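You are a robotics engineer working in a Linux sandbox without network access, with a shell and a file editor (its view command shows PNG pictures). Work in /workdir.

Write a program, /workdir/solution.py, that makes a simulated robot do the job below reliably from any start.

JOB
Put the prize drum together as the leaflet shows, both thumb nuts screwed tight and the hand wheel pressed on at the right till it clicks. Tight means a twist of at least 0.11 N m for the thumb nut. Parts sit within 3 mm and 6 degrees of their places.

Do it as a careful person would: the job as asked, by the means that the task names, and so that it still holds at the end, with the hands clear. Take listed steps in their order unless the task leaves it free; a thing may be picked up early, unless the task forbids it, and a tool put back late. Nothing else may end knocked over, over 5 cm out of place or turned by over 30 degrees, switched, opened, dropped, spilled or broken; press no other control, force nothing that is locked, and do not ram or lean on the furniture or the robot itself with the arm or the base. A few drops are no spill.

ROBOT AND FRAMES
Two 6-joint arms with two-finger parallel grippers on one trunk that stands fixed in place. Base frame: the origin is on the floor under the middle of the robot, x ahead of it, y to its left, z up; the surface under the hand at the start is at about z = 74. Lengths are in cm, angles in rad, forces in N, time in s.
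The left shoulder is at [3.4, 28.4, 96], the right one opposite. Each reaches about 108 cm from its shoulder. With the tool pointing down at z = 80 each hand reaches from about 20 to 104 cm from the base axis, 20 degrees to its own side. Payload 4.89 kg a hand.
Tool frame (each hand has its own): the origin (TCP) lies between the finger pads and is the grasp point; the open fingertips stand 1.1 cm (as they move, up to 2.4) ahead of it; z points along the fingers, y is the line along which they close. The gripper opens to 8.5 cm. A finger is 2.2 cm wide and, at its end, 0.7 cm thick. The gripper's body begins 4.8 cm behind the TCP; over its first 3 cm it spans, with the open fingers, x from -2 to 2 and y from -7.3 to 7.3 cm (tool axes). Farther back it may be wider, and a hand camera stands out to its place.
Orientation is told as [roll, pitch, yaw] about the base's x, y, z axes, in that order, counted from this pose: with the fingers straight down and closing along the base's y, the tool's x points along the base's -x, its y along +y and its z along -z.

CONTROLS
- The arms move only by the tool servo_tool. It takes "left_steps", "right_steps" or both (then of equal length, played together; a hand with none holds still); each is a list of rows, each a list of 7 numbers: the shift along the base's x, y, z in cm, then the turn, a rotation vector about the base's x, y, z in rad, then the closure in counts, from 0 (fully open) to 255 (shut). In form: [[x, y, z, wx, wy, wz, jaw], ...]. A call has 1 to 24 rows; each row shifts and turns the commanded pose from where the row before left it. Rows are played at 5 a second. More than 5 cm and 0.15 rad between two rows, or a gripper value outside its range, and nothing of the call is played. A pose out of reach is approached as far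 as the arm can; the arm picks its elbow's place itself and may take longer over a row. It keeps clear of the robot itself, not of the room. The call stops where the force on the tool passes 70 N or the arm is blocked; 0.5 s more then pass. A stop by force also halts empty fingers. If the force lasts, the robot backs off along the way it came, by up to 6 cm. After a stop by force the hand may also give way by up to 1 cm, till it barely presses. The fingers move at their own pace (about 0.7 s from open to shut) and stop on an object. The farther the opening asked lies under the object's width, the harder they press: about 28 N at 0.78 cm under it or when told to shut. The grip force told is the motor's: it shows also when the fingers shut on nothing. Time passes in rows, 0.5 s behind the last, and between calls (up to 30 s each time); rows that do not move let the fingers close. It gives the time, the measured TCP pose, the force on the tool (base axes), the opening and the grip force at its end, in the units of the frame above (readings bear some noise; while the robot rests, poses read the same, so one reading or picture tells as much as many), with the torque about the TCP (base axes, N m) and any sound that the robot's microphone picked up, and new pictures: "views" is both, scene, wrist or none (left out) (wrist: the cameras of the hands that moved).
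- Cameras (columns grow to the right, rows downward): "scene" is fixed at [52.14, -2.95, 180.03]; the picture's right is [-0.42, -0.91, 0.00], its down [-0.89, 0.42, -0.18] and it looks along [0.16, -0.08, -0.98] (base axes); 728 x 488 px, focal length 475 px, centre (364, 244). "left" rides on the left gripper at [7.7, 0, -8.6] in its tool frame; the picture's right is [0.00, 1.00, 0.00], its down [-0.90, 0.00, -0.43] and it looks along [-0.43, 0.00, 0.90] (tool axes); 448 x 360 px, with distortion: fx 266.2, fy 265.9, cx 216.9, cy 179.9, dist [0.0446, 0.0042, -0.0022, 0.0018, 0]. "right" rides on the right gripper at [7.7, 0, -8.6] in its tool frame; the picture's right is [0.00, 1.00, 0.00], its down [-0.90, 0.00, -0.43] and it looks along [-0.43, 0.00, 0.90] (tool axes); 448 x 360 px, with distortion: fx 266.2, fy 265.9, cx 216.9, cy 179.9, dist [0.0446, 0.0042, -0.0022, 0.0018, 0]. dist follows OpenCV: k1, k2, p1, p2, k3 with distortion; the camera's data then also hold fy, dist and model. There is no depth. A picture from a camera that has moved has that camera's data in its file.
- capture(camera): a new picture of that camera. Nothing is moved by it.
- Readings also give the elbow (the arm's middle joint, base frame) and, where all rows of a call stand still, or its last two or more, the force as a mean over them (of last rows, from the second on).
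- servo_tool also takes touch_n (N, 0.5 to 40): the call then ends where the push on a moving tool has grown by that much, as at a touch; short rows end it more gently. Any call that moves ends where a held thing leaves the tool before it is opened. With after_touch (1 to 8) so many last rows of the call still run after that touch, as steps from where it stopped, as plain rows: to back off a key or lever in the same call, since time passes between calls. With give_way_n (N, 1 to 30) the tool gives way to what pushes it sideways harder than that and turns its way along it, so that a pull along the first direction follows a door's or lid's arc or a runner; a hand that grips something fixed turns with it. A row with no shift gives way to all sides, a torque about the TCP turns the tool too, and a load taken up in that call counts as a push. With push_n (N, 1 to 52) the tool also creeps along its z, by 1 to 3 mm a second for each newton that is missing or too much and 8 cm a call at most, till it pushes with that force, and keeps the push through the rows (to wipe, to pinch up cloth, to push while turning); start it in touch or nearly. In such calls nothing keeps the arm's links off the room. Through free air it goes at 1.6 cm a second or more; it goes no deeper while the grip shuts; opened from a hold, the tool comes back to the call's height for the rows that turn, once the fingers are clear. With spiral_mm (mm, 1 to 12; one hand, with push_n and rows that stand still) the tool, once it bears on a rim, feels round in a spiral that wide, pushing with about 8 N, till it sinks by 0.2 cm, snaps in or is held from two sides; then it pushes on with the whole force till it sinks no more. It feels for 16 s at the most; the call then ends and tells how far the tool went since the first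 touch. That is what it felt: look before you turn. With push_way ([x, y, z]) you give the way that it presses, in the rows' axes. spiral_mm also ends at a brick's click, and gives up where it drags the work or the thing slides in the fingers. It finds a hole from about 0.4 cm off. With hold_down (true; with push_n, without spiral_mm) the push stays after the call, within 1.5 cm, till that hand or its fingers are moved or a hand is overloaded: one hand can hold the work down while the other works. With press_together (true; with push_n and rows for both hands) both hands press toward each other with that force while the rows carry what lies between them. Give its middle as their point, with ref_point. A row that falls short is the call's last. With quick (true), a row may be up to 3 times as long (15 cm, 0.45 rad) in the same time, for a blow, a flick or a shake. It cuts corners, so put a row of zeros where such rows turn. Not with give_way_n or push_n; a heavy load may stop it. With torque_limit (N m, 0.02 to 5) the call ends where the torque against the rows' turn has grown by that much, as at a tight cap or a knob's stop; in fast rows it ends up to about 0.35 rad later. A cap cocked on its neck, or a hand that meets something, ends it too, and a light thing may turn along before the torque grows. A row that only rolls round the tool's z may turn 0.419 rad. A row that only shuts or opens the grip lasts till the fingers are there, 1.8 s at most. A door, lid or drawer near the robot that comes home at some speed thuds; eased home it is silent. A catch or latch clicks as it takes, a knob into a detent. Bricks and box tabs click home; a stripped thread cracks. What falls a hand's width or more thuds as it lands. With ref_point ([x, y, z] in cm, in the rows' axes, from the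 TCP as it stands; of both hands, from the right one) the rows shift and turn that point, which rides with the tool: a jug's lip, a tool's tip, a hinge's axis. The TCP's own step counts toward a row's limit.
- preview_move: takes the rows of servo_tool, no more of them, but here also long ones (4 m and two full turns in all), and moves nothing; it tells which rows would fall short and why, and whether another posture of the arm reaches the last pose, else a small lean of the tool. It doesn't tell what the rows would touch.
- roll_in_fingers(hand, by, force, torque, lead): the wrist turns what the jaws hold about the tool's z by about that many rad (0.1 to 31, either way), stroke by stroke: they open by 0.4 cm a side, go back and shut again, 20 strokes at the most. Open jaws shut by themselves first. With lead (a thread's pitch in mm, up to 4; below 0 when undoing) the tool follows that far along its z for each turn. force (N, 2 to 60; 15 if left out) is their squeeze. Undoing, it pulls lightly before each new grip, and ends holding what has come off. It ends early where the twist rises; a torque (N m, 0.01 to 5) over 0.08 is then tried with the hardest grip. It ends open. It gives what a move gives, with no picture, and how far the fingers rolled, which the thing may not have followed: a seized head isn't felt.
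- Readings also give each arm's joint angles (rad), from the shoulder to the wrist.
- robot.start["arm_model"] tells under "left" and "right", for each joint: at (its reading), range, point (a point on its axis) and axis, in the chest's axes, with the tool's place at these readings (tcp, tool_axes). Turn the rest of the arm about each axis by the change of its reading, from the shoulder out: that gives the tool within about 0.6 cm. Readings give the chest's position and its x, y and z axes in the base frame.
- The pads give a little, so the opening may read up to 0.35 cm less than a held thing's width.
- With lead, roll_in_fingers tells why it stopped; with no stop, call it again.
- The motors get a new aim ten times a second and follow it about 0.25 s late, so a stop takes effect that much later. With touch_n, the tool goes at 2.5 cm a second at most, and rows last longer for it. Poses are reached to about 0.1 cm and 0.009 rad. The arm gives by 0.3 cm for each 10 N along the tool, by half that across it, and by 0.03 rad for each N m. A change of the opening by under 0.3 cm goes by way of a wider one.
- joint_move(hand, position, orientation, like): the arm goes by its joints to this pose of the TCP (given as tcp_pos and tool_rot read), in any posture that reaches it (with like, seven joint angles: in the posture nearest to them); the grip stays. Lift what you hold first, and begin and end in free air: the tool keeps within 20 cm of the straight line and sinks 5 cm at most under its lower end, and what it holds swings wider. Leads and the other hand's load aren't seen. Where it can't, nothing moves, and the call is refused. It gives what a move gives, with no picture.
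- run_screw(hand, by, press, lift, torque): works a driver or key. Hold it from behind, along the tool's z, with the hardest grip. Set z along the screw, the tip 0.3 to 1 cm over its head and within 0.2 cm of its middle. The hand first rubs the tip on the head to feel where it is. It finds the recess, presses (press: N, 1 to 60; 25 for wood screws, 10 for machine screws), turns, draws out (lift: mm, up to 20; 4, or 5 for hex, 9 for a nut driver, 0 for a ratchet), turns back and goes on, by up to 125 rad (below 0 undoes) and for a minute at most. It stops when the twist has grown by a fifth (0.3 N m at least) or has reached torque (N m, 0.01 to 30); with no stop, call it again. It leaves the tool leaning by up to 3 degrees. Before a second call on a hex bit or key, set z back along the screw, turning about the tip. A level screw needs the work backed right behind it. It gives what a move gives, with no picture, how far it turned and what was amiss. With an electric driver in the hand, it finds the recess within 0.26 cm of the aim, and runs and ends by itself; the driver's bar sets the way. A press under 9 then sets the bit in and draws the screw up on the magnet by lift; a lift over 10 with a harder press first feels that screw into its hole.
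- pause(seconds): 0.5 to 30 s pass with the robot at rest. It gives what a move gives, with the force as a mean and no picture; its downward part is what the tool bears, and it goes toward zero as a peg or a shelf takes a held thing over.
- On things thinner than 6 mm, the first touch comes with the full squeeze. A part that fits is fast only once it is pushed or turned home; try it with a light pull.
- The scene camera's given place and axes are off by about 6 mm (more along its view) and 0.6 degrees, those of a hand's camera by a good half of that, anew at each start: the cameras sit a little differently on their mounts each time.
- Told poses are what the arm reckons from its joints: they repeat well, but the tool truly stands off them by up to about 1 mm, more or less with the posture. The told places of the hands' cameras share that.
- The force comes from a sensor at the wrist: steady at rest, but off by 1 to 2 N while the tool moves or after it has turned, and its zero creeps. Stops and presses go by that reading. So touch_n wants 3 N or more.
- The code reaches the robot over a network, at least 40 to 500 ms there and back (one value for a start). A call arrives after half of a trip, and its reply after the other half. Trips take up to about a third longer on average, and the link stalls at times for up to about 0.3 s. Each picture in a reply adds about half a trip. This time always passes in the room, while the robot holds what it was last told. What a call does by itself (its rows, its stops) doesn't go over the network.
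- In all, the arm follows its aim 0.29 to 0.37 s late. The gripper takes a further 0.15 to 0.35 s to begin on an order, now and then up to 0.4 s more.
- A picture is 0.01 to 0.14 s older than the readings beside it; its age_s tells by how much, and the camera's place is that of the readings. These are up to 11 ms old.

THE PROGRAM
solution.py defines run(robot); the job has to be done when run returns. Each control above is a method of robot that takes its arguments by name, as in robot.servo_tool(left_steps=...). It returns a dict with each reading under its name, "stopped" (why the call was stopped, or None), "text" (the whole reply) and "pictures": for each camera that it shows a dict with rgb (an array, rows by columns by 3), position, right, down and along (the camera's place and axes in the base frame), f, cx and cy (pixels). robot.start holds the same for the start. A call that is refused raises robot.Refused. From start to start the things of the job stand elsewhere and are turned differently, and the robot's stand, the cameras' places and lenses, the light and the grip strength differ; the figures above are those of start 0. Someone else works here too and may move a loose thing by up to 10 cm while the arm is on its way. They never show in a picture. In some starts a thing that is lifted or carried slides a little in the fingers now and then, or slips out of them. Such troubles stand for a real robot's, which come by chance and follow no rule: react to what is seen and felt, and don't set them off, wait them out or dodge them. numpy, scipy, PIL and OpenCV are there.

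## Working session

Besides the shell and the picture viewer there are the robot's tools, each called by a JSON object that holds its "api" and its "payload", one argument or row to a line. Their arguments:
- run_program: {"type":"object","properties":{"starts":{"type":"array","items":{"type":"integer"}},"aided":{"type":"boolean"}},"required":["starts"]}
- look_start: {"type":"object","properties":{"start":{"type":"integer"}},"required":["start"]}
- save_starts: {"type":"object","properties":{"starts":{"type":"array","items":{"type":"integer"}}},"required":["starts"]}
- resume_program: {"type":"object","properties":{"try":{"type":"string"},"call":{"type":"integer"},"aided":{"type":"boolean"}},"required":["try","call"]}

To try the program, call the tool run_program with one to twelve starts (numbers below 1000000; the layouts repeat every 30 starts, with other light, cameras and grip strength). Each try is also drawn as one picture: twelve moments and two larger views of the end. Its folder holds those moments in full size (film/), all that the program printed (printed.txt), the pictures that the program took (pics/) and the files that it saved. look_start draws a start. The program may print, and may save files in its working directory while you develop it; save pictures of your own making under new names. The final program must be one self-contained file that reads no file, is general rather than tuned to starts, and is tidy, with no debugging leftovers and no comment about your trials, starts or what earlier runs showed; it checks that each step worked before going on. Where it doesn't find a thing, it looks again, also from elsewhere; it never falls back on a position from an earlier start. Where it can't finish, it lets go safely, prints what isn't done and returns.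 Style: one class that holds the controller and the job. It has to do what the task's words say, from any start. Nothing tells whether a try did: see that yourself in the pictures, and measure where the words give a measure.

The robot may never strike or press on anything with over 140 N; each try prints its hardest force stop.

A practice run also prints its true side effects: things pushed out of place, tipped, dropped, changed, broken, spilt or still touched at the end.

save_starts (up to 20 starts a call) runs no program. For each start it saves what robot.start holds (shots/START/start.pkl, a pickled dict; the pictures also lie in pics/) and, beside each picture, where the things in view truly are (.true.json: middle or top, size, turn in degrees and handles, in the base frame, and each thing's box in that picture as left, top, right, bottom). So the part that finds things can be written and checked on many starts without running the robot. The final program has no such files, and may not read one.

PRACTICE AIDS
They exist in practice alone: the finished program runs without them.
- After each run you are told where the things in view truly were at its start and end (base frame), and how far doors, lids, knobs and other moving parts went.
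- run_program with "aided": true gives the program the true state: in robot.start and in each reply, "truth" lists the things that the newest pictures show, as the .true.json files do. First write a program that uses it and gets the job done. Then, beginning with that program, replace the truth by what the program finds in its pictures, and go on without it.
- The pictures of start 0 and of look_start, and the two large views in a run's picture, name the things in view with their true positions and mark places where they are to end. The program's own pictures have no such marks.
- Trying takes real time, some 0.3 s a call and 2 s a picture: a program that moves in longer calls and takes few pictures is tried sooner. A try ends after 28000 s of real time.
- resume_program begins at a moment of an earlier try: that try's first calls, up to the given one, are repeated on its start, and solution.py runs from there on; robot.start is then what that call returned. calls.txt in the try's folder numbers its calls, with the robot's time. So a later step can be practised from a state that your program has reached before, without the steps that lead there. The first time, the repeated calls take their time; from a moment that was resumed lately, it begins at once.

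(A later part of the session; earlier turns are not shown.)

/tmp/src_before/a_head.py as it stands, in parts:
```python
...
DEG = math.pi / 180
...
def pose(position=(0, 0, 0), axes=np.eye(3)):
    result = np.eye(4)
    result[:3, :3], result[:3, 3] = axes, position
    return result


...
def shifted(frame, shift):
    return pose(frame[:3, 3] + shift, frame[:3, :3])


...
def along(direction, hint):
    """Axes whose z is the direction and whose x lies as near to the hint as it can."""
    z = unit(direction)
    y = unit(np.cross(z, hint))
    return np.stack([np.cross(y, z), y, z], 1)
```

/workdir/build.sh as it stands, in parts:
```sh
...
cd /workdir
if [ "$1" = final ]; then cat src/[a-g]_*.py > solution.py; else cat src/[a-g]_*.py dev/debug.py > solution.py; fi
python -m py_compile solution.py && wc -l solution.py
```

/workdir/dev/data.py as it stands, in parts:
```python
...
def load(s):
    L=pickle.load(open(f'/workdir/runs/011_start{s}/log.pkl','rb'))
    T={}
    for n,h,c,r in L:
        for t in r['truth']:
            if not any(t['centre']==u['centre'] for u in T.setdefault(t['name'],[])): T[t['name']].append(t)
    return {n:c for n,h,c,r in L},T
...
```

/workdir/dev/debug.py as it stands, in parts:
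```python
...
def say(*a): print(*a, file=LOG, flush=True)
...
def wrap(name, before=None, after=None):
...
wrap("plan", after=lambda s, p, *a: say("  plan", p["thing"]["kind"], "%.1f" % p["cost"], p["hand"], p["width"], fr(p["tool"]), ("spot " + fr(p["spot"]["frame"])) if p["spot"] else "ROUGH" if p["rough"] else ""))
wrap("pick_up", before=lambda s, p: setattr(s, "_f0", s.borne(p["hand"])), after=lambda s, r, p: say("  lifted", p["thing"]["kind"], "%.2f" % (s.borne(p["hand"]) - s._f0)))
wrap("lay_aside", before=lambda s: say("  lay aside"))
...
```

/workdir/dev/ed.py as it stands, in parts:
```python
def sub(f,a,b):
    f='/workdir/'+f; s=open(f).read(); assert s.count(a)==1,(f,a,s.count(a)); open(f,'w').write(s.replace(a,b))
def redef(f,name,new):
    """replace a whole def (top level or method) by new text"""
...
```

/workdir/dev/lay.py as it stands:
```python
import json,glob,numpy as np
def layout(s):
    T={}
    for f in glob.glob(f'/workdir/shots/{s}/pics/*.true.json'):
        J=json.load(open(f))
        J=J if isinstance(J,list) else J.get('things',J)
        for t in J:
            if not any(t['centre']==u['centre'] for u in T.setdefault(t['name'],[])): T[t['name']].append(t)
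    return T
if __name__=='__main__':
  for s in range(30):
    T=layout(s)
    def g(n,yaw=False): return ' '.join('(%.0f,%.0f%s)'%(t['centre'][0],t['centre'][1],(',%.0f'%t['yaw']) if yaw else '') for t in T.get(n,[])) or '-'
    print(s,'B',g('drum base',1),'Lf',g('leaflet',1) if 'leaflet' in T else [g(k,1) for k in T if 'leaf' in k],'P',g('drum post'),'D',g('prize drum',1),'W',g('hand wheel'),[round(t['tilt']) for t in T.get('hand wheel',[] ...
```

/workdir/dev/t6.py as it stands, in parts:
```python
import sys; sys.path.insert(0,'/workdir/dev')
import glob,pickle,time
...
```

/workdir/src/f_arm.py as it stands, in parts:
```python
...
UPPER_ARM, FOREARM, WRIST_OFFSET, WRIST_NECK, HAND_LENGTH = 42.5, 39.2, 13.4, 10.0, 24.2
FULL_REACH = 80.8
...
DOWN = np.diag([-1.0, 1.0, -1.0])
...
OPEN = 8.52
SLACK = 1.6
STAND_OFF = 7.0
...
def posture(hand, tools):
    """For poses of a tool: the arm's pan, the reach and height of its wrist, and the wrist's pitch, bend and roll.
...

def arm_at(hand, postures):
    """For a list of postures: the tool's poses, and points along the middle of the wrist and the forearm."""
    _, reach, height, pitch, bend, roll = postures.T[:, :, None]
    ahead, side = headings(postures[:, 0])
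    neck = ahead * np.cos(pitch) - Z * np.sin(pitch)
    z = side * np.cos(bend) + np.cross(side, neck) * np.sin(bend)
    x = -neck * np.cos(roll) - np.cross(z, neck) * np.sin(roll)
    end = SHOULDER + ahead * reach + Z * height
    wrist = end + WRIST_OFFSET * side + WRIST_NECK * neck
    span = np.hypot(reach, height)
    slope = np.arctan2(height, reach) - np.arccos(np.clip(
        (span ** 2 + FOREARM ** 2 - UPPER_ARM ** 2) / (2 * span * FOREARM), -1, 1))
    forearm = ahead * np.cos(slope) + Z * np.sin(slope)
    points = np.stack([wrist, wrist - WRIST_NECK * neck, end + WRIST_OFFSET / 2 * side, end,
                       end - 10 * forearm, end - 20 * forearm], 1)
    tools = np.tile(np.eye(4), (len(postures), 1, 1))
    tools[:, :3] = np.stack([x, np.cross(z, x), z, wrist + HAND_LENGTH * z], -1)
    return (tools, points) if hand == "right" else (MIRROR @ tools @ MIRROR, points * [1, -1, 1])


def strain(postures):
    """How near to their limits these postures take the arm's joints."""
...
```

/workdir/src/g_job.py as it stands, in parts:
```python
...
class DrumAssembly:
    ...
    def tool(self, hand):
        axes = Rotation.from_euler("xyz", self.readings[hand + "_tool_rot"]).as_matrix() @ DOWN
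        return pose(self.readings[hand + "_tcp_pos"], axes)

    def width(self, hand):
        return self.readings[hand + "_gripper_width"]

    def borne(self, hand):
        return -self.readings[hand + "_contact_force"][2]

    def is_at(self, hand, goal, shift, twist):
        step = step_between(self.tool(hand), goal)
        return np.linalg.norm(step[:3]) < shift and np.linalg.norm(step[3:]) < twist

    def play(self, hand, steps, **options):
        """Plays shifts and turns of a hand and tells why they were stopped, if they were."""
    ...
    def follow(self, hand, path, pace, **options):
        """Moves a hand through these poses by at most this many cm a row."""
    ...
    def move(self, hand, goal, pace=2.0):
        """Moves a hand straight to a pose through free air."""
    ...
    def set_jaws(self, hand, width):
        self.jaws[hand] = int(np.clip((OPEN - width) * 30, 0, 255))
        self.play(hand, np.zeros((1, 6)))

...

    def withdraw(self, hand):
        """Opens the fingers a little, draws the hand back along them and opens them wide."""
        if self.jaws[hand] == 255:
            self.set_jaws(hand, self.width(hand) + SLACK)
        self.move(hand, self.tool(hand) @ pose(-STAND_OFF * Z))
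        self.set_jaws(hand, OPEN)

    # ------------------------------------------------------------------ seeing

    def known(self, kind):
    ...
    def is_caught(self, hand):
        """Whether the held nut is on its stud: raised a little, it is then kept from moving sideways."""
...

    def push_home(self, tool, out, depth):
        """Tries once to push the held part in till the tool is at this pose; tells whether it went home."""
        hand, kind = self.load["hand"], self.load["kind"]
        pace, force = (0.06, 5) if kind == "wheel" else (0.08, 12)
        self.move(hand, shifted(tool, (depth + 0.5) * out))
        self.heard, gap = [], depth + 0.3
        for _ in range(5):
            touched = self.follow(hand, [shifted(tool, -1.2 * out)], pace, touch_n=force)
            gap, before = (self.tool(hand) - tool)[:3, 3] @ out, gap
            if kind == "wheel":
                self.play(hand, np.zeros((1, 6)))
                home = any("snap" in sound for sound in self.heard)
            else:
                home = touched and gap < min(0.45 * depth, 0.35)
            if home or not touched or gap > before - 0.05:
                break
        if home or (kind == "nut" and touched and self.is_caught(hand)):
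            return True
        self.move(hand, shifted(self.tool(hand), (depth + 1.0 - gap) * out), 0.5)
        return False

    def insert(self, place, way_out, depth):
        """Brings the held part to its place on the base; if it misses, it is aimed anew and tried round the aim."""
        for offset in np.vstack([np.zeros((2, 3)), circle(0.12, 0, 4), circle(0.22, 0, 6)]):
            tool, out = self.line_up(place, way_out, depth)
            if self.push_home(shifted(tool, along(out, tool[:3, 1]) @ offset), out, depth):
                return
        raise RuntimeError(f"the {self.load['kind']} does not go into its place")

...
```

```bash
cd /workdir && sed -n '294,303p' runs/029_start147/calls.txt | cut -c1-200; cat dev/resume.py; cat > solution.py <<'EOF'
import numpy as np, math
def run(robot):
    h='right'; yaw=math.radians(-152); out=np.array([math.cos(yaw),math.sin(yaw),0])
    p0=np.array(robot.start[h+'_tcp_pos'])
    def go(d,n=1,**k):
        rows=[[*map(float,out*d/n),0,0,0,255]]*n+([] if k else [[0,0,0,0,0,0,255]]*3)
        r=robot.servo_tool(**{h+'_steps':rows},**k)
        T={}
        if not k:
            T={t['name']:t for t in robot.capture(camera='scene').get('truth',[])}
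        f=np.array(r[h+'_contact_force'])
        s=' '.join('%s %.2f'%(n_.split()[-1],(np.array(T[n_]['centre'])-T['drum base']['centre'])@out) for n_ in ('prize drum','hand wheel') if n_ in T and 'drum base' in T)
        print('at %.2f F %.1f'%((np.array(r[h+'_tcp_pos'])-p0)@out,f@out),s,'stop' if r['stopped'] else '')
        return r
    go(0)
    for k in range(12):
        r=go(0.12)
        if np.array(r[h+'_contact_force'])@out<-4.5: break
    for k in range(12):
        r=go(-0.12)
        if np.array(r[h+'_contact_force'])@out>4.5: break
    go(1.5,24,touch_n=4); go(0)
    go(-1.5,24,touch_n=4); go(0)
EOF
```

```text
294 758.7 s servo_tool
295 759.7 s servo_tool
296 765.3 s servo_tool
297 770.3 s servo_tool
298 771.3 s servo_tool
299 774.4 s servo_tool
300 775.4 s servo_tool
301 777.8 s servo_tool
302 779.4 s servo_tool
303 780.5 s servo_tool


def run(robot):
    t = Tap(robot)
    try:
        pics = {}
        for c in ("scene", "left", "right"): pics.update(robot.capture(camera=c)["pictures"])
        t.start = dict(robot.start, pictures=pics)
        J = DrumAssembly(t)
        for h in HANDS: J.set_jaws(h, OPEN)
        for h in HANDS: J.look(h)
        model = MODELS["base"]
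        for name, kind, place, *_ in STEPS[:DONE]:
            if kind == "nut": place = shifted(place, -NUT_RUN * Z)
            J.done[name] = kind, place; model = with_part(model, MOUNTED[kind], place); J.expected[kind] -= 1
        J.models["base"] = model
        J.take_stock()
        for step in STEPS[DONE:]: J.work(step)
        for h in HANDS: J.park(h)
    except KeyboardInterrupt: print("CUT OFF by the dev hook")
    except Exception as e: say(traceback.format_exc()); print("CRASH", repr(e)[:200])
    finally:
        say("end cpu %.0f" % time.process_time()); pickle.dump(VIEWS, open("views.pkl", "wb"))
```

{"api": "resume_program", "payload": {
  "try": "029_start147",
  "call": 300,
  "aided": true
}}

```text
start 147: the program ran to its end; ended at 832 s after 56 calls; force stops 0; side effects: drum wheel is still touched; picture: runs/030_start147/film.png
truly, at the start (base frame, cm): drum base middle [63.4, -11.6, 75.4], turned -152.0 degrees; drum post middle [60.4, 12.0, 80.9], turned -4.0 degrees; drum post middle [69.4, 11.3, 80.9], turned -4.0 degrees; prize drum middle [69.0, -47.5, 79.6], turned 144.0 degrees; catch dish middle [54.0, 25.9, 75.9], turned -104.0 degrees; thumb nut middle [78.7, 12.0, 74.9], turned 55.0 degrees; thumb nut middle [67.6, 27.2, 75.7], turned -135.0 degrees; hand wheel middle [50.6, -39.4, 75.4], turned 18.0 degrees; drum post tray middle [63.3, 17.3, 75.2], turned -94.0 degrees
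truly, at the end (base frame, cm): drum base middle [63.4, -11.6, 75.4], turned -152.0 degrees; drum post middle [58.9, -17.3, 81.0], turned 28.0 degrees; drum post middle [70.9, -11.0, 81.0], turned 28.0 degrees; prize drum middle [64.0, -14.6, 85.3], turned 116.0 degrees; catch dish middle [61.0, -6.9, 77.3], turned -106.0 degrees; thumb nut middle [59.0, -17.3, 87.0], turned 55.0 degrees; thumb nut middle [70.9, -11.0, 87.0], turned -41.0 degrees; hand wheel middle [55.7, -18.9, 85.3], turned 118.0 degrees; drum wheel tray middle [64.7, -46.1, 74.7], turned -100.0 degrees; drum post tray middle [63.3, 17.3, 75.2], turned -94.0 degrees; prize drum leaflet middle [98.7, -14.7, 87.3], turned -89.0 degrees
at 0.00 F 4.4 drum 0.48 wheel 9.78 
at 0.13 F 2.5 drum 0.57 wheel 9.91 
at 0.19 F 0.7 drum 0.57 wheel 10.00 
at 0.30 F -1.0 drum 0.79 wheel 10.14 
at 0.42 F -1.4 drum 0.88 wheel 10.23 
at 0.53 F -1.6 drum 1.01 wheel 10.36 
at 0.64 F -1.9 drum 1.06 wheel 10.41 
at 0.74 F -2.2 drum 1.15 wheel 10.50 
at 0.85 F -1.8 drum 1.28 wheel 10.63 
at 1.01 F -1.9 drum 1.51 wheel 10.81 
at 1.10 F -2.8 drum 1.51 wheel 10.86 
at 1.24 F -3.9 drum 1.64 wheel 11.03 
at 1.31 F -4.6 drum 1.73 wheel 11.08 
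at 1.24 F -4.2 drum 1.64 wheel 11.08 
at 1.16 F -3.3 drum 1.60 wheel 10.94 
at 1.04 F -1.9 drum 1.51 wheel 10.81 
at 0.90 F -1.1 drum 1.37 wheel 10.72 
at 0.85 F -0.6 drum 1.24 wheel 10.58 
at 0.67 F 0.4 drum 1.15 wheel 10.45 
at 0.55 F 0.4 drum 1.01 wheel 10.36 
at 0.46 F 0.8 drum 0.93 wheel 10.23 
at 0.35 F 1.0 drum 0.79 wheel 10.14 
at 0.25 F 2.2 drum 0.70 wheel 10.05 
at 0.18 F 3.3 drum 0.57 wheel 9.91 
at 0.05 F 4.1 drum 0.48 wheel 9.83 
at 1.07 F -1.4  stop
at 1.04 F -1.5 drum 1.46 wheel 10.81 
at 0.42 F 0.8  stop
at 0.45 F 0.6 drum 0.88 wheel 10.23
```

```bash
cd /workdir && python - <<'EOF'
import sys; sys.path.insert(0,'/workdir/dev')
from ed import *
sub('src/f_arm.py','''def arm_at(hand''','''def forearm_slope(reach, height):
    span = np.hypot(reach, height)
    return np.arctan2(height, reach) - np.arccos(np.clip(
        (span ** 2 + FOREARM ** 2 - UPPER_ARM ** 2) / (2 * span * FOREARM), -1, 1))


def arm_at(hand''')
sub('src/f_arm.py','''    span = np.hypot(reach, height)
    slope = np.arctan2(height, reach) - np.arccos(np.clip(
        (span ** 2 + FOREARM ** 2 - UPPER_ARM ** 2) / (2 * span * FOREARM), -1, 1))
    forearm =''','''    slope = forearm_slope(reach, height)
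    forearm =''')
sub('src/f_arm.py','''    span = np.hypot(reach, height)
    nearness = np.stack([(span - 76) / (FULL_REACH - 76), (30 - span) / 8, (np.abs(pitch) - 1.2) / 0.6,
                         (np.abs(bend - math.pi / 2) - 0.7) / 0.5, (np.abs(roll) - 2.5) / 0.45])''','''    span, fold = np.hypot(reach, height), math.pi / 2 - forearm_slope(reach, height) - pitch
    nearness = np.stack([(span - 76) / (FULL_REACH - 76), (30 - span) / 8, (np.abs(pitch) - 1.2) / 0.6,
                         (fold - 4.1) / 0.5, (np.abs(bend - math.pi / 2) - 0.7) / 0.5, (np.abs(roll) - 2.5) / 0.45])''')
redef('src/g_job.py','borne','''
    def borne(self, hand):
        """The weight on a hand at rest, give or take the sensor's zero."""
        self.play(hand, np.zeros((3, 6)))
        return -self.readings[hand + "_contact_force"][2]
''')
redef('src/g_job.py','withdraw','''
    def withdraw(self, hand):
        """Opens the fingers a little, draws the hand back along them and opens them wide."""
        if self.jaws[hand] == 255:
            self.set_jaws(hand, self.width(hand) + SLACK)
        if self.follow(hand, [self.tool(hand) @ pose(-STAND_OFF * Z)], 2.0):
            raise RuntimeError(f"the {hand} hand was stopped on its way")
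        self.set_jaws(hand, OPEN)
''')
sub('src/g_job.py','''    def push_home(self''','''    def is_fast(self, hand, out):
        """Whether the held wheel stands a light pull.  If so, the drum is left in the middle of its play."""
        ends = []
        for way in (out, -out):
            if not self.follow(hand, [shifted(self.tool(hand), 1.8 * way)], 0.076, touch_n=4):
                return False
            ends.append(self.tool(hand))
        self.move(hand, shifted(ends[1], (ends[0] - ends[1])[:3, 3] / 2), 0.2)
        return True

    def push_home(self''')
redef('src/g_job.py','push_home','''
    def push_home(self, tool, out, depth):
        """Tries once to push the held part in till the tool is at this pose; tells whether it went home."""
        hand, kind = self.load["hand"], self.load["kind"]
        pace, force = (0.06, 5) if kind == "wheel" else (0.08, 12)
        self.move(hand, shifted(tool, (depth + 0.5) * out))
        self.heard, gap = [], depth + 0.3
        for _ in range(5):
            touched = self.follow(hand, [shifted(tool, -1.2 * out)], pace, touch_n=force)
            gap, before = (self.tool(hand) - tool)[:3, 3] @ out, gap
            if kind == "wheel":
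                self.play(hand, np.zeros((1, 6)))
                home = any("snap" in sound for sound in self.heard)
            else:
                home = touched and gap < min(0.45 * depth, 0.35)
            if home or not touched or gap > before - 0.05:
                break
        if kind == "wheel":
            home = home and self.is_fast(hand, out)
        elif kind == "nut":
            home = home or (touched and self.is_caught(hand))
        if not home:
            self.move(hand, shifted(self.tool(hand), (depth + 1.0 - (self.tool(hand) - tool)[:3, 3] @ out) * out), 0.5)
        return home
''')
sub('dev/debug.py','''wrap("pick_up", before=lambda s, p: setattr(s, "_f0", s.borne(p["hand"])), after=lambda s, r, p: say("  lifted", p["thing"]["kind"], "%.2f" % (s.borne(p["hand"]) - s._f0)))''','''wrap("borne", after=lambda s, r, h: say("  borne", s.load and s.load["kind"], "%.2f" % r))''')
EOF
./build.sh; python - <<'EOF'
import sys; sys.path.insert(0,'/workdir/dev')
from vw import *
t=pose((53.19,-24.25,86.07),along(np.array([0.97,0.06,-0.24]),np.array([math.cos(-177*DEG)*0.24,0,-0.97])))
p=posture('right',t); print(p, math.pi/2-forearm_slope(p[1],p[2])-p[3], strain(p[None]))
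t=pose((63.98,-25.18,101.59),DOWN); p=posture('right',t); print(math.pi/2-forearm_slope(p[1],p[2])-p[3])
EOF
cat dev/t6.py | head -40
```

```text
1688 solution.py
[  0.12  23.09 -13.84  -1.33   1.63   0.03] 4.792501535763028 [1000.]
1.8600713898300705
import sys; sys.path.insert(0,'/workdir/dev')
import glob,pickle,time
exec(''.join(open(f).read() for f in sorted(glob.glob('/workdir/src/[a-g]_*.py'))))
from lay import layout
np.set_printoptions(suppress=True,linewidth=200,precision=2)
class R: pass
def fr(f): return "(%.0f %.0f %.0f z%s)" % (*f[:3, 3], np.round(f[:3, 2], 2))
def world(s):
    r=R(); r.start=pickle.load(open(f'/workdir/shots/{s}/start.pkl','rb')); J=DrumAssembly(r); T=layout(s)
    def add(kind,frame,rest=0): J.things.append(dict(kind=kind,frame=frame,model=MODELS[kind],match=1,support=1,close=True,seen_in=0,rest=KINDS[kind]['rests'][rest]))
    tp=lambda t,z:flat(t['centre'][0],t['centre'][1],z,t['yaw']*DEG)
    b=T['drum base'][0]; add('base',tp(b,74))
    for n in('drum post tray','drum wheel tray'): add('tray',tp(T[n][0],74) if n in T else flat(T['prize drum'][0]['centre'][0]-4,T['prize drum'][0]['centre'][1],74,-90*DEG))
    add('rack',tp(T['drum post tray'][0],74)@flat(5.5,2,0.8,90*DEG))
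    L=T.get('prize drum leaflet'); add('leaflet',tp(L[0],74) if L else flat(b['centre'][0]+30,b['centre'][1],74,-90*DEG))
    for t in T['drum post']: add('post',tp(t,74.8))
    t=T['prize drum'][0]; a=(t['yaw']-244)*DEG; d=np.array([np.cos(a),np.sin(a),0]); add('drum',pose(np.array(t['centre'])-1.15*d,along(d,Z)))
    for k,n in(('nut','thumb nut'),('dish','catch dish'),('wheel','hand wheel')):
        for t in T[n]:
            c=np.array(t['centre']); r=int(t['tilt']>30); add(k,resting(k,KINDS[k]['rests'][r],c[0],c[1],float(floor_under(c,J.things)),(t['yaw']*DEG if r else 0)),r)
    return J
if __name__=='__main__':
  for s in map(int,sys.argv[1:]) if sys.argv[1:] else range(30):
    J=world(s); t0=time.time(); out=f'{s}: '
    for h in HANDS:
        q=posture(h,J.tool(h)[None]); assert np.abs(arm_at(h,q)[0][0]-J.tool(h)).max()<1e-6
    for name,kind,place,way,depth in STEPS:
        base=J.known('base')[0]
        for i in range(4):
            p=min((J.plan(t,base['frame']@place) for t in J.known(kind)),key=lambda p:p['cost'])
            out+=f"{kind[0]}:{p['hand'][0]}{p['cost']:.1f}/{angle(p['tool'][:3,2],-Z)/DEG:.0f} "
            J.things=[t for t in J.things if t is not p['thing']]
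            if p['spot'] is None or p['cost']>=BARRED: break
            out+=f"via z{p['spot']['frame'][2,2]:.1f}{p['spot']['frame'][:2,3].round()} "; J.things.append(p['spot'])
        if kind=='nut': c,h,t=J.turning(base['frame']@place); out+=f"T{h[0]}{c:.1f} "
        base['model']=with_part(base['model'],MODELS[kind],place)
    print(out,round(time.time()-t0,1),flush=True)
```

```bash
cd /workdir && (python dev/t6.py $(seq 0 14) > /tmp/p0 2>&1 & python dev/t6.py $(seq 15 29) > /tmp/p1 2>&1; wait); cat /tmp/p0 /tmp/p1 | cut -c1-170
```

```text
0: d:l1.3/0 p:r0.8/0 p:l0.8/0 d:r0.7/0 n:r2.6/0 Tr3.0 n:l2.3/0 Tr3.1 w:r1.4/3  0.8
1: d:r1.1/0 p:r0.9/0 p:l0.5/0 d:r0.7/0 n:r1.5/0 Tr3.3 n:l0.9/0 Tr3.3 w:r3.0/45  1.1
2: d:l1.1/0 p:l0.6/0 p:l0.8/0 d:r3.9/0 via z0.0[ 65. -44.] d:r0.8/0 n:l1.0/0 Tr3.2 n:l1.8/15 Tr3.0 w:r3.7/30  3.1
3: d:r1.2/0 p:l0.6/0 p:r0.9/0 d:r1.7/0 n:l1.2/0 Tr3.2 n:r1.7/0 Tr2.8 w:r3.0/45  1.2
4: d:l1.1/0 p:r0.6/0 p:r0.6/0 d:r0.9/0 n:l1.1/0 Tr2.7 n:l1.2/0 Tr2.8 w:l4.3/45  1.2
5: d:l1.3/15 p:l0.7/0 p:l0.8/0 d:r0.8/0 n:l1.2/0 Tr2.7 n:l1.4/0 Tr3.0 w:r3.0/45  1.3
6: d:l0.9/0 p:l0.5/0 p:l0.9/15 d:r0.9/0 n:l0.9/0 Tr2.9 n:l1.6/15 Tr2.9 w:r2.9/45  1.3
7: d:l1.2/0 p:l0.8/0 p:r0.8/0 d:r0.9/0 n:l1.1/0 Tr2.9 n:l1.1/0 Tr3.0 w:r3.0/45  1.3
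8: d:r1.1/0 p:l0.5/0 p:l0.6/0 d:r0.9/0 n:l0.9/0 Tr2.7 n:l1.9/15 Tr3.0 w:r3.1/60  1.2
9: d:l0.9/0 p:l0.7/0 p:r0.8/0 d:r1.1/0 n:r1.2/0 Tr3.1 n:l1.9/15 Tr3.2 w:r1.3/18  1.2
10: d:r1.2/0 p:r0.8/0 p:l0.6/0 d:r0.7/0 n:l1.9/15 Tr3.5 n:l0.9/0 Tr3.3 w:r5.3/30 via z0.5[ 68. -46.] w:r1.4/18  5.7
11: d:r1.0/0 p:l0.5/0 p:l0.5/0 d:r3.2/0 n:l1.5/0 Tr3.1 n:l2.4/0 Tr3.0 w:r3.2/45  1.2
12: d:l1.5/15 p:r1.0/0 p:l0.8/0 d:r0.9/0 n:r2.3/15 Tr3.7 n:l2.7/30 Tr3.6 w:r3.2/45  0.9
13: d:l1.0/0 p:l0.7/0 p:l0.8/0 d:r2.5/0 n:l1.2/0 Tr3.1 n:l1.6/0 Tr2.9 w:r4.5/30  1.2
14: d:l1.3/0 p:r0.9/0 p:l0.8/0 d:r0.6/0 n:l2.0/15 Tr3.0 n:l1.5/0 Tr3.4 w:r3.0/45  1.0
15: d:l1.4/15 p:r0.7/0 p:r0.8/0 d:r1.1/0 n:l1.4/0 Tr3.0 n:r1.5/0 Tr2.7 w:r5.7/60  1.0
16: d:l1.1/0 p:l0.7/0 p:l0.8/0 d:r0.9/0 n:l1.7/0 Tr4.5 n:l1.9/0 Tr3.3 w:r5.6/30 via z0.5[ 70. -22.] w:l1.7/18  6.4
17: d:r1.2/0 p:l0.9/15 p:l0.6/0 d:r0.8/0 n:l1.7/15 Tr6.8 n:l1.1/0 Tr3.8 w:r6.3/15 via z0.5[ 59. -37.] w:r1.5/18  6.1
18: d:r1.2/0 p:r0.8/0 p:r1.2/15 d:r0.9/0 n:r1.2/0 Tr3.1 n:r1.2/0 Tr3.5 w:r3.0/45  1.0
19: d:r0.9/0 p:r1.6/15 p:l1.1/15 d:r0.9/15 n:l3.0/30 Tr3.2 n:l1.9/15 Tr3001.6 w:r3.0/45  0.9
20: d:l1.2/0 p:l0.6/0 p:l0.7/0 d:r0.9/0 n:l1.1/0 Tr3.7 n:l1.1/0 Tr3.2 w:r5.4/30 via z0.5[ 55. -19.] w:r1.4/33  5.9
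21: d:l1.3/0 p:l0.4/0 p:l0.5/0 d:r2.3/0 n:l1.0/0 Tr2.9 n:r1.8/0 Tr2.7 w:r3.0/45  1.2
22: d:l1.0/0 p:l0.7/0 p:l0.8/0 d:r0.6/0 n:l1.0/0 Tr2.7 n:l1.1/0 Tr3.2 w:r3.8/45  1.1
23: d:r1.1/0 p:r1.0/0 p:r1.3/15 d:r0.9/0 n:r2.0/15 Tr4.0 n:l2.3/15 Tr4.1 w:r4.5/30  0.8
24: d:r0.9/0 p:l0.5/0 p:r1.3/15 d:r0.8/0 n:l1.1/0 Tr2.9 n:l2.7/30 Tr3.0 w:r2.8/45  1.0
25: d:r1.0/0 p:l0.7/0 p:l1.1/0 d:r2.5/0 n:l1.2/0 Tr3.3 n:r1.2/0 Tr3.0 w:l3.5/45  1.1
26: d:r1.1/0 p:r1.0/0 p:l0.8/15 d:r0.7/0 n:r2.0/15 Tr3.2 n:l1.8/15 Tr3.2 w:r3.1/45  0.9
27: d:l1.0/0 p:l0.7/0 p:l0.8/0 d:r0.9/0 n:l1.2/0 Tr3.1 n:l1.4/0 Tr3.4 w:r5.0/60  1.0
28: d:l1.1/0 p:l0.7/0 p:l0.7/0 d:r0.8/0 n:l1.1/0 Tr3.3 n:l1.8/0 Tr3.2 w:r4.1/60  1.0
29: d:l1.0/0 p:l0.7/0 p:l0.8/0 d:r1.0/0 n:l1.2/0 Tr3.5 n:l1.1/0 Tr3.2 w:r6.9/60  1.0
```

{"api": "run_program", "payload": {
  "starts": [152,158,159,160,161,162,163,164,165,166,167,169],
  "aided": true
}}

```text
start 152: the program ran to its end; ended at 927 s after 369 calls; force stops 0; side effects: none; picture: runs/031_start152/film.png
truly, at the start (base frame, cm): drum base middle [63.8, -16.8, 75.4], turned 93.0 degrees; drum post middle [64.7, 12.6, 80.9], turned 2.0 degrees; drum post middle [73.7, 12.9, 80.9], turned 2.0 degrees; prize drum middle [69.5, -47.4, 79.6], turned 139.0 degrees; catch dish middle [46.8, 1.0, 75.1], turned -11.0 degrees; thumb nut middle [73.4, 24.2, 75.7], turned -109.0 degrees; thumb nut middle [64.3, 28.0, 75.7], turned -72.0 degrees; hand wheel middle [50.9, -43.5, 75.4], turned 146.0 degrees; drum post tray middle [67.0, 18.2, 75.2], turned -88.0 degrees; drum wheel tray middle [65.3, -45.7, 74.7], turned -105.0 degrees; prize drum leaflet middle [98.9, -15.4, 87.3], turned -89.0 degrees
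truly, at the end (base frame, cm): drum base middle [63.8, -16.8, 75.4], turned 93.0 degrees; drum post middle [60.4, -10.1, 81.0], turned 93.0 degrees; drum post middle [61.2, -23.8, 81.0], turned -87.0 degrees; prize drum middle [60.7, -16.1, 85.3], turned 3.0 degrees; catch dish middle [69.0, -16.5, 77.3], turned -8.0 degrees; thumb nut middle [60.4, -10.0, 87.0], turned -163.0 degrees; thumb nut middle [61.2, -23.9, 87.0], turned -65.0 degrees; hand wheel middle [60.2, -6.8, 85.3], turned 3.0 degrees
The prize drum is put together.

start 158: the program ran to its end; ended at 807 s after 322 calls; force stops 0; side effects: none; picture: runs/031_start158/film.png
truly, at the start (base frame, cm): drum base middle [62.1, -7.5, 75.4], turned 164.0 degrees; drum post middle [64.0, 23.0, 80.9], turned -7.0 degrees; drum post middle [73.0, 22.0, 80.9], turned -7.0 degrees; prize drum middle [69.6, -33.8, 79.6], turned 154.0 degrees; catch dish middle [79.2, 1.4, 75.1], turned -62.0 degrees; thumb nut middle [70.5, 32.6, 75.7], turned 57.0 degrees; thumb nut middle [58.9, 39.0, 75.7], turned 145.0 degrees; hand wheel middle [47.8, -24.0, 75.4], turned 61.0 degrees; drum post tray middle [67.2, 28.2, 75.2], turned -97.0 degrees; drum wheel tray middle [65.1, -33.2, 74.7], turned -90.0 degrees
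truly, at the end (base frame, cm): drum base middle [62.1, -7.5, 75.4], turned 164.0 degrees; drum post middle [54.7, -8.5, 80.9], turned -16.0 degrees; drum post middle [67.8, -12.2, 81.0], turned -16.0 degrees; prize drum middle [60.4, -10.1, 85.3], turned -106.0 degrees; catch dish middle [63.5, -2.4, 77.3], turned -63.0 degrees; thumb nut middle [54.7, -8.5, 87.0], turned 57.0 degrees; thumb nut middle [67.9, -12.2, 87.0], turned 10.0 degrees; hand wheel middle [51.4, -7.5, 85.3], turned 74.0 degrees
The prize drum is put together.

start 159: the program ran to its end; ended at 747 s after 297 calls; force stops 0; side effects: none; picture: runs/031_start159/film.png
truly, at the start (base frame, cm): drum base middle [64.9, -11.3, 75.4], turned 157.0 degrees; drum post middle [65.3, 13.8, 80.9], turned 8.0 degrees; drum post middle [74.2, 15.0, 80.9], turned 8.0 degrees; prize drum middle [71.9, -47.5, 79.6], turned 153.0 degrees; catch dish middle [61.0, 24.5, 75.9], turned -6.0 degrees; thumb nut middle [76.8, 19.7, 75.7], turned 6.0 degrees; thumb nut middle [69.0, 3.5, 74.9], turned 173.0 degrees; hand wheel middle [54.5, -30.2, 75.6], turned -151.0 degrees; drum post tray middle [67.0, 19.6, 75.2], turned -82.0 degrees; drum wheel tray middle [67.5, -46.4, 74.7], turned -97.0 degrees; prize drum leaflet middle [95.8, -10.1, 87.3], turned -88.0 degrees
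truly, at the end (base frame, cm): drum base middle [64.9, -11.3, 75.4], turned 157.0 degrees; drum post middle [57.5, -11.5, 80.9], turned -22.0 degrees; drum post middle [70.1, -16.7, 81.0], turned -23.0 degrees; prize drum middle [62.8, -13.6, 85.3], turned -112.0 degrees; catch dish middle [67.0, -6.4, 77.4], turned -11.0 degrees; thumb nut middle [70.2, -16.7, 87.0], turned -43.0 degrees; thumb nut middle [57.5, -11.5, 87.0], turned 161.0 degrees; hand wheel middle [54.2, -10.0, 85.3], turned -113.0 degrees
The prize drum is put together.

start 160: the program ran to its end; ended at 827 s after 349 calls; force stops 0; side effects: none; picture: runs/031_start160/film.png
truly, at the start (base frame, cm): drum base middle [72.4, -17.6, 75.4], turned -15.0 degrees; drum post middle [66.0, 15.0, 80.9], turned -3.0 degrees; drum post middle [75.0, 14.5, 80.9], turned -3.0 degrees; prize drum middle [76.9, -44.7, 79.6], turned 151.0 degrees; catch dish middle [60.1, -2.2, 75.1], turned 83.0 degrees; thumb nut middle [78.0, 27.0, 75.7], turned 151.0 degrees; thumb nut middle [66.1, 27.2, 75.7], turned 104.0 degrees; hand wheel middle [63.3, -54.2, 76.2], turned 10.0 degrees; drum post tray middle [68.8, 20.3, 75.2], turned -93.0 degrees; drum wheel tray middle [72.4, -45.2, 74.7], turned -76.0 degrees
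truly, at the end (base frame, cm): drum base middle [72.4, -17.6, 75.4], turned -15.0 degrees; drum post middle [79.7, -16.3, 80.9], turned -15.0 degrees; drum post middle [66.6, -12.9, 80.9], turned -15.0 degrees; prize drum middle [74.2, -14.9, 85.3], turned 75.0 degrees; catch dish middle [71.1, -22.6, 77.3], turned 83.0 degrees; thumb nut middle [66.6, -12.9, 87.0], turned 153.0 degrees; thumb nut middle [79.7, -16.3, 87.0], turned 36.0 degrees; hand wheel middle [83.2, -17.3, 85.3], turned 75.0 degrees
The prize drum is put together.

start 161: the program ran to its end; ended at 1071 s after 417 calls; force stops 0; side effects: none; picture: runs/031_start161/film.png
truly, at the start (base frame, cm): drum base middle [69.1, -9.0, 75.4], turned 97.0 degrees; drum post middle [56.9, 16.9, 80.9], turned -2.0 degrees; drum post middle [65.9, 16.6, 80.9], turned -2.0 degrees; prize drum middle [66.8, -37.9, 79.6], turned 158.0 degrees; catch dish middle [47.1, -1.3, 75.1], turned 133.0 degrees; thumb nut middle [70.0, 20.7, 75.7], turned 106.0 degrees; thumb nut middle [58.8, 20.7, 75.7], turned -85.0 degrees; hand wheel middle [49.0, -13.6, 75.4], turned 180.0 degrees; drum post tray middle [59.6, 22.3, 75.2], turned -92.0 degrees; drum wheel tray middle [62.2, -37.6, 74.7], turned -86.0 degrees
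truly, at the end (base frame, cm): drum base middle [69.1, -9.0, 75.4], turned 97.0 degrees; drum post middle [66.9, -16.2, 81.0], turned 97.0 degrees; drum post middle [65.3, -2.5, 81.0], turned 97.0 degrees; prize drum middle [66.0, -8.5, 85.3], turned 6.0 degrees; catch dish middle [74.3, -8.3, 77.3], turned 139.0 degrees; thumb nut middle [65.3, -2.4, 87.0], turned 45.0 degrees; thumb nut middle [66.8, -16.3, 87.0], turned -71.0 degrees; hand wheel middle [65.0, 0.8, 85.3], turned 6.0 degrees; drum wheel tray middle [62.2, -37.6, 74.7], turned -86.0 degrees; drum post tray middle [59.6, 22.3, 75.2], turned -92.0 degrees
Setback with the left post in its socket: the post has slipped in the fingers.
The prize drum is put together.

start 162: the program ran to its end; ended at 915 s after 375 calls; force stops 0; side effects: none; picture: runs/031_start162/film.png
truly, at the start (base frame, cm): drum base middle [73.3, -13.0, 75.4], turned -73.0 degrees; drum post middle [71.6, 12.4, 80.9], turned 7.0 degrees; drum post middle [80.6, 13.5, 80.9], turned 7.0 degrees; prize drum middle [78.6, -43.2, 79.6], turned 143.0 degrees; catch dish middle [90.7, 8.4, 75.1], turned 25.0 degrees; thumb nut middle [102.8, 26.8, 74.9], turned -108.0 degrees; thumb nut middle [78.2, 19.2, 75.7], turned 168.0 degrees; hand wheel middle [65.6, -44.4, 76.2], turned 26.0 degrees; drum post tray middle [73.4, 18.2, 75.2], turned -83.0 degrees
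truly, at the end (base frame, cm): drum base middle [73.3, -13.0, 75.4], turned -73.0 degrees; drum post middle [78.2, -18.6, 80.9], turned -73.0 degrees; drum post middle [74.3, -5.6, 81.0], turned -73.0 degrees; prize drum middle [76.5, -13.1, 85.3], turned 17.0 degrees; catch dish middle [68.4, -14.5, 77.3], turned 26.0 degrees; thumb nut middle [74.3, -5.6, 87.0], turned -115.0 degrees; thumb nut middle [78.2, -18.6, 87.0], turned -176.0 degrees; hand wheel middle [79.2, -22.1, 85.3], turned 16.0 degrees
Setback with the right thumb nut screwed tight: the fingers missed the nut.
The prize drum is put together.

start 163: the program ran to its end; ended at 1093 s after 389 calls; force stops 0; side effects: none; picture: runs/031_start163/film.png
truly, at the start (base frame, cm): drum base middle [65.5, -12.7, 75.4], turned 102.0 degrees; drum post middle [64.7, 10.6, 80.9], turned -5.0 degrees; drum post middle [73.7, 9.7, 80.9], turned -5.0 degrees; prize drum middle [69.6, -46.4, 79.6], turned 156.0 degrees; catch dish middle [60.6, 25.2, 75.9], turned -157.0 degrees; thumb nut middle [77.0, 22.3, 75.7], turned 131.0 degrees; thumb nut middle [69.5, 24.8, 75.7], turned -77.0 degrees; hand wheel middle [51.1, -49.0, 75.4], turned -44.0 degrees; drum post tray middle [67.8, 15.8, 75.2], turned -95.0 degrees; drum wheel tray middle [65.1, -46.0, 74.7], turned -87.0 degrees
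truly, at the end (base frame, cm): drum base middle [65.5, -12.7, 75.4], turned 102.0 degrees; drum post middle [64.0, -20.0, 81.0], turned 102.0 degrees; drum post middle [61.2, -6.6, 81.0], turned -78.0 degrees; prize drum middle [62.3, -12.3, 85.3], turned -168.0 degrees; catch dish middle [70.6, -11.6, 77.3], turned -160.0 degrees; thumb nut middle [61.2, -6.6, 87.0], turned 90.0 degrees; thumb nut middle [64.0, -20.1, 87.0], turned -78.0 degrees; hand wheel middle [60.4, -3.2, 85.3], turned -168.0 degrees
Setback with the hand wheel pressed on: the wheel has slipped in the fingers.
The prize drum is put together.

start 164: the program ran to its end; ended at 800 s after 307 calls; force stops 0; side effects: none; picture: runs/031_start164/film.png
truly, at the start (base frame, cm): drum base middle [67.0, -11.0, 75.4], turned -82.0 degrees; drum post middle [65.9, 13.8, 80.9], turned -2.0 degrees; drum post middle [74.8, 13.4, 80.9], turned -2.0 degrees; prize drum middle [73.2, -44.9, 79.6], turned 156.0 degrees; catch dish middle [84.1, 18.9, 75.1], turned 11.0 degrees; thumb nut middle [74.0, 18.4, 75.7], turned 136.0 degrees; thumb nut middle [62.4, 29.9, 75.7], turned 17.0 degrees; hand wheel middle [78.9, -27.8, 75.4], turned -1.0 degrees; drum post tray middle [68.6, 19.2, 75.2], turned -92.0 degrees; drum wheel tray middle [68.6, -44.5, 74.7], turned -88.0 degrees; prize drum leaflet middle [105.1, -15.9, 87.3], turned -91.0 degrees
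truly, at the end (base frame, cm): drum base middle [67.0, -11.0, 75.4], turned -82.0 degrees; drum post middle [70.9, -17.5, 81.0], turned -82.0 degrees; drum post middle [69.0, -3.8, 81.0], turned 98.0 degrees; prize drum middle [70.0, -11.5, 85.3], turned 8.0 degrees; catch dish middle [61.9, -11.8, 77.3], turned 4.0 degrees; thumb nut middle [71.0, -17.6, 87.0], turned 138.0 degrees; thumb nut middle [69.0, -3.7, 87.0], turned -30.0 degrees; hand wheel middle [71.3, -20.7, 85.3], turned -172.0 degrees
The prize drum is put together.

start 165: the program ran to its end; ended at 766 s after 317 calls; force stops 0; side effects: none; picture: runs/031_start165/film.png
truly, at the start (base frame, cm): drum base middle [72.9, -11.8, 75.4], turned 67.0 degrees; drum post middle [61.1, 11.0, 80.9], turned 8.0 degrees; drum post middle [70.0, 12.2, 80.9], turned 8.0 degrees; prize drum middle [71.0, -46.7, 79.6], turned 147.0 degrees; catch dish middle [81.1, 25.5, 75.1], turned 22.0 degrees; thumb nut middle [69.1, 17.0, 75.7], turned -81.0 degrees; thumb nut middle [63.0, 16.1, 75.7], turned 108.0 degrees; hand wheel middle [59.7, -50.8, 76.2], turned -144.0 degrees; drum post tray middle [62.8, 16.8, 75.2], turned -82.0 degrees; drum wheel tray middle [66.5, -46.4, 74.7], turned -87.0 degrees
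truly, at the end (base frame, cm): drum base middle [72.9, -11.8, 75.4], turned 67.0 degrees; drum post middle [67.5, -16.9, 81.0], turned 67.0 degrees; drum post middle [72.9, -4.3, 80.9], turned -113.0 degrees; prize drum middle [70.5, -9.7, 85.3], turned -24.0 degrees; catch dish middle [77.7, -13.8, 77.3], turned 14.0 degrees; thumb nut middle [67.4, -16.9, 87.0], turned -81.0 degrees; thumb nut middle [72.9, -4.3, 87.0], turned 100.0 degrees; hand wheel middle [74.3, -1.2, 85.3], turned -24.0 degrees
The prize drum is put together.

start 166: the program ran to its end; ended at 863 s after 351 calls; force stops 0; side effects: none; picture: runs/031_start166/film.png
truly, at the start (base frame, cm): drum base middle [74.8, -5.1, 75.4], turned 17.0 degrees; drum post middle [69.2, 19.0, 80.9], turned 0.0 degrees; drum post middle [78.2, 18.9, 80.9], turned 0.0 degrees; prize drum middle [78.2, -41.2, 79.6], turned 153.0 degrees; catch dish middle [63.5, 30.5, 75.9], turned 72.0 degrees; thumb nut middle [82.0, 26.3, 75.7], turned -50.0 degrees; thumb nut middle [77.5, 13.9, 75.7], turned -96.0 degrees; hand wheel middle [80.7, -22.6, 75.4], turned -31.0 degrees; drum post tray middle [71.8, 24.5, 75.2], turned -90.0 degrees; drum wheel tray middle [73.7, -40.6, 74.7], turned -90.0 degrees
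truly, at the end (base frame, cm): drum base middle [74.8, -5.1, 75.4], turned 17.0 degrees; drum post middle [67.5, -4.1, 80.9], turned 17.0 degrees; drum post middle [80.5, -0.2, 80.9], turned 17.0 degrees; prize drum middle [75.0, -1.9, 85.3], turned -74.0 degrees; catch dish middle [76.3, -10.1, 77.3], turned 59.0 degrees; thumb nut middle [80.5, -0.2, 87.0], turned -48.0 degrees; thumb nut middle [67.5, -4.1, 87.0], turned -18.0 degrees; hand wheel middle [84.0, 0.8, 85.3], turned -74.0 degrees
The prize drum is put together.

start 167: the program ran to its end; ended at 982 s after 353 calls; force stops 0; side effects: none; picture: runs/031_start167/film.png
truly, at the start (base frame, cm): drum base middle [77.7, -5.6, 75.4], turned -25.0 degrees; drum post middle [67.8, 17.9, 80.9], turned -1.0 degrees; drum post middle [76.8, 17.7, 80.9], turned -1.0 degrees; prize drum middle [73.2, -39.1, 79.6], turned 149.0 degrees; catch dish middle [58.4, 0.1, 75.1], turned -25.0 degrees; thumb nut middle [86.5, 24.7, 74.9], turned 162.0 degrees; thumb nut middle [72.4, 32.2, 75.7], turned 54.0 degrees; hand wheel middle [67.2, -24.1, 75.4], turned 179.0 degrees; drum post tray middle [70.4, 23.4, 75.2], turned -91.0 degrees; drum wheel tray middle [68.8, -38.0, 74.7], turned -96.0 degrees
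truly, at the end (base frame, cm): drum base middle [77.7, -5.6, 75.4], turned -25.0 degrees; drum post middle [85.1, -5.7, 80.9], turned -25.0 degrees; drum post middle [72.7, 0.0, 81.0], turned -25.0 degrees; prize drum middle [79.8, -3.2, 85.3], turned 66.0 degrees; catch dish middle [75.6, -10.3, 77.3], turned -19.0 degrees; thumb nut middle [72.7, 0.0, 87.0], turned 169.0 degrees; thumb nut middle [85.1, -5.7, 87.0], turned -12.0 degrees; hand wheel middle [88.3, -7.1, 85.3], turned -115.0 degrees
The prize drum is put together.

start 169: the program ran to its end; ended at 828 s after 334 calls; force stops 0; side effects: none; picture: runs/031_start169/film.png
truly, at the start (base frame, cm): drum base middle [82.9, -5.4, 75.4], turned -104.0 degrees; drum post middle [69.7, 25.7, 80.9], turned -4.0 degrees; drum post middle [78.7, 25.0, 80.9], turned -4.0 degrees; prize drum middle [79.8, -35.7, 79.6], turned 153.0 degrees; catch dish middle [63.2, -9.4, 75.1], turned 74.0 degrees; thumb nut middle [93.8, 12.9, 74.9], turned -177.0 degrees; thumb nut middle [80.9, 40.4, 75.7], turned -112.0 degrees; hand wheel middle [65.3, -39.4, 76.2], turned 138.0 degrees; drum post tray middle [72.7, 31.0, 75.2], turned -94.0 degrees; drum wheel tray middle [75.2, -35.9, 74.7], turned -81.0 degrees
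truly, at the end (base frame, cm): drum base middle [78.9, -4.4, 75.4], turned -104.0 degrees; drum post middle [83.5, 1.6, 81.0], turned -104.0 degrees; drum post middle [80.1, -11.8, 81.0], turned -104.0 degrees; prize drum middle [81.6, -5.9, 85.3], turned -14.0 degrees; catch dish middle [73.8, -3.1, 77.3], turned 74.0 degrees; thumb nut middle [83.5, 1.7, 87.0], turned 129.0 degrees; thumb nut middle [80.1, -11.8, 87.0], turned 102.0 degrees; hand wheel middle [79.3, -15.0, 85.3], turned 166.0 degrees
The prize drum is put together.
```

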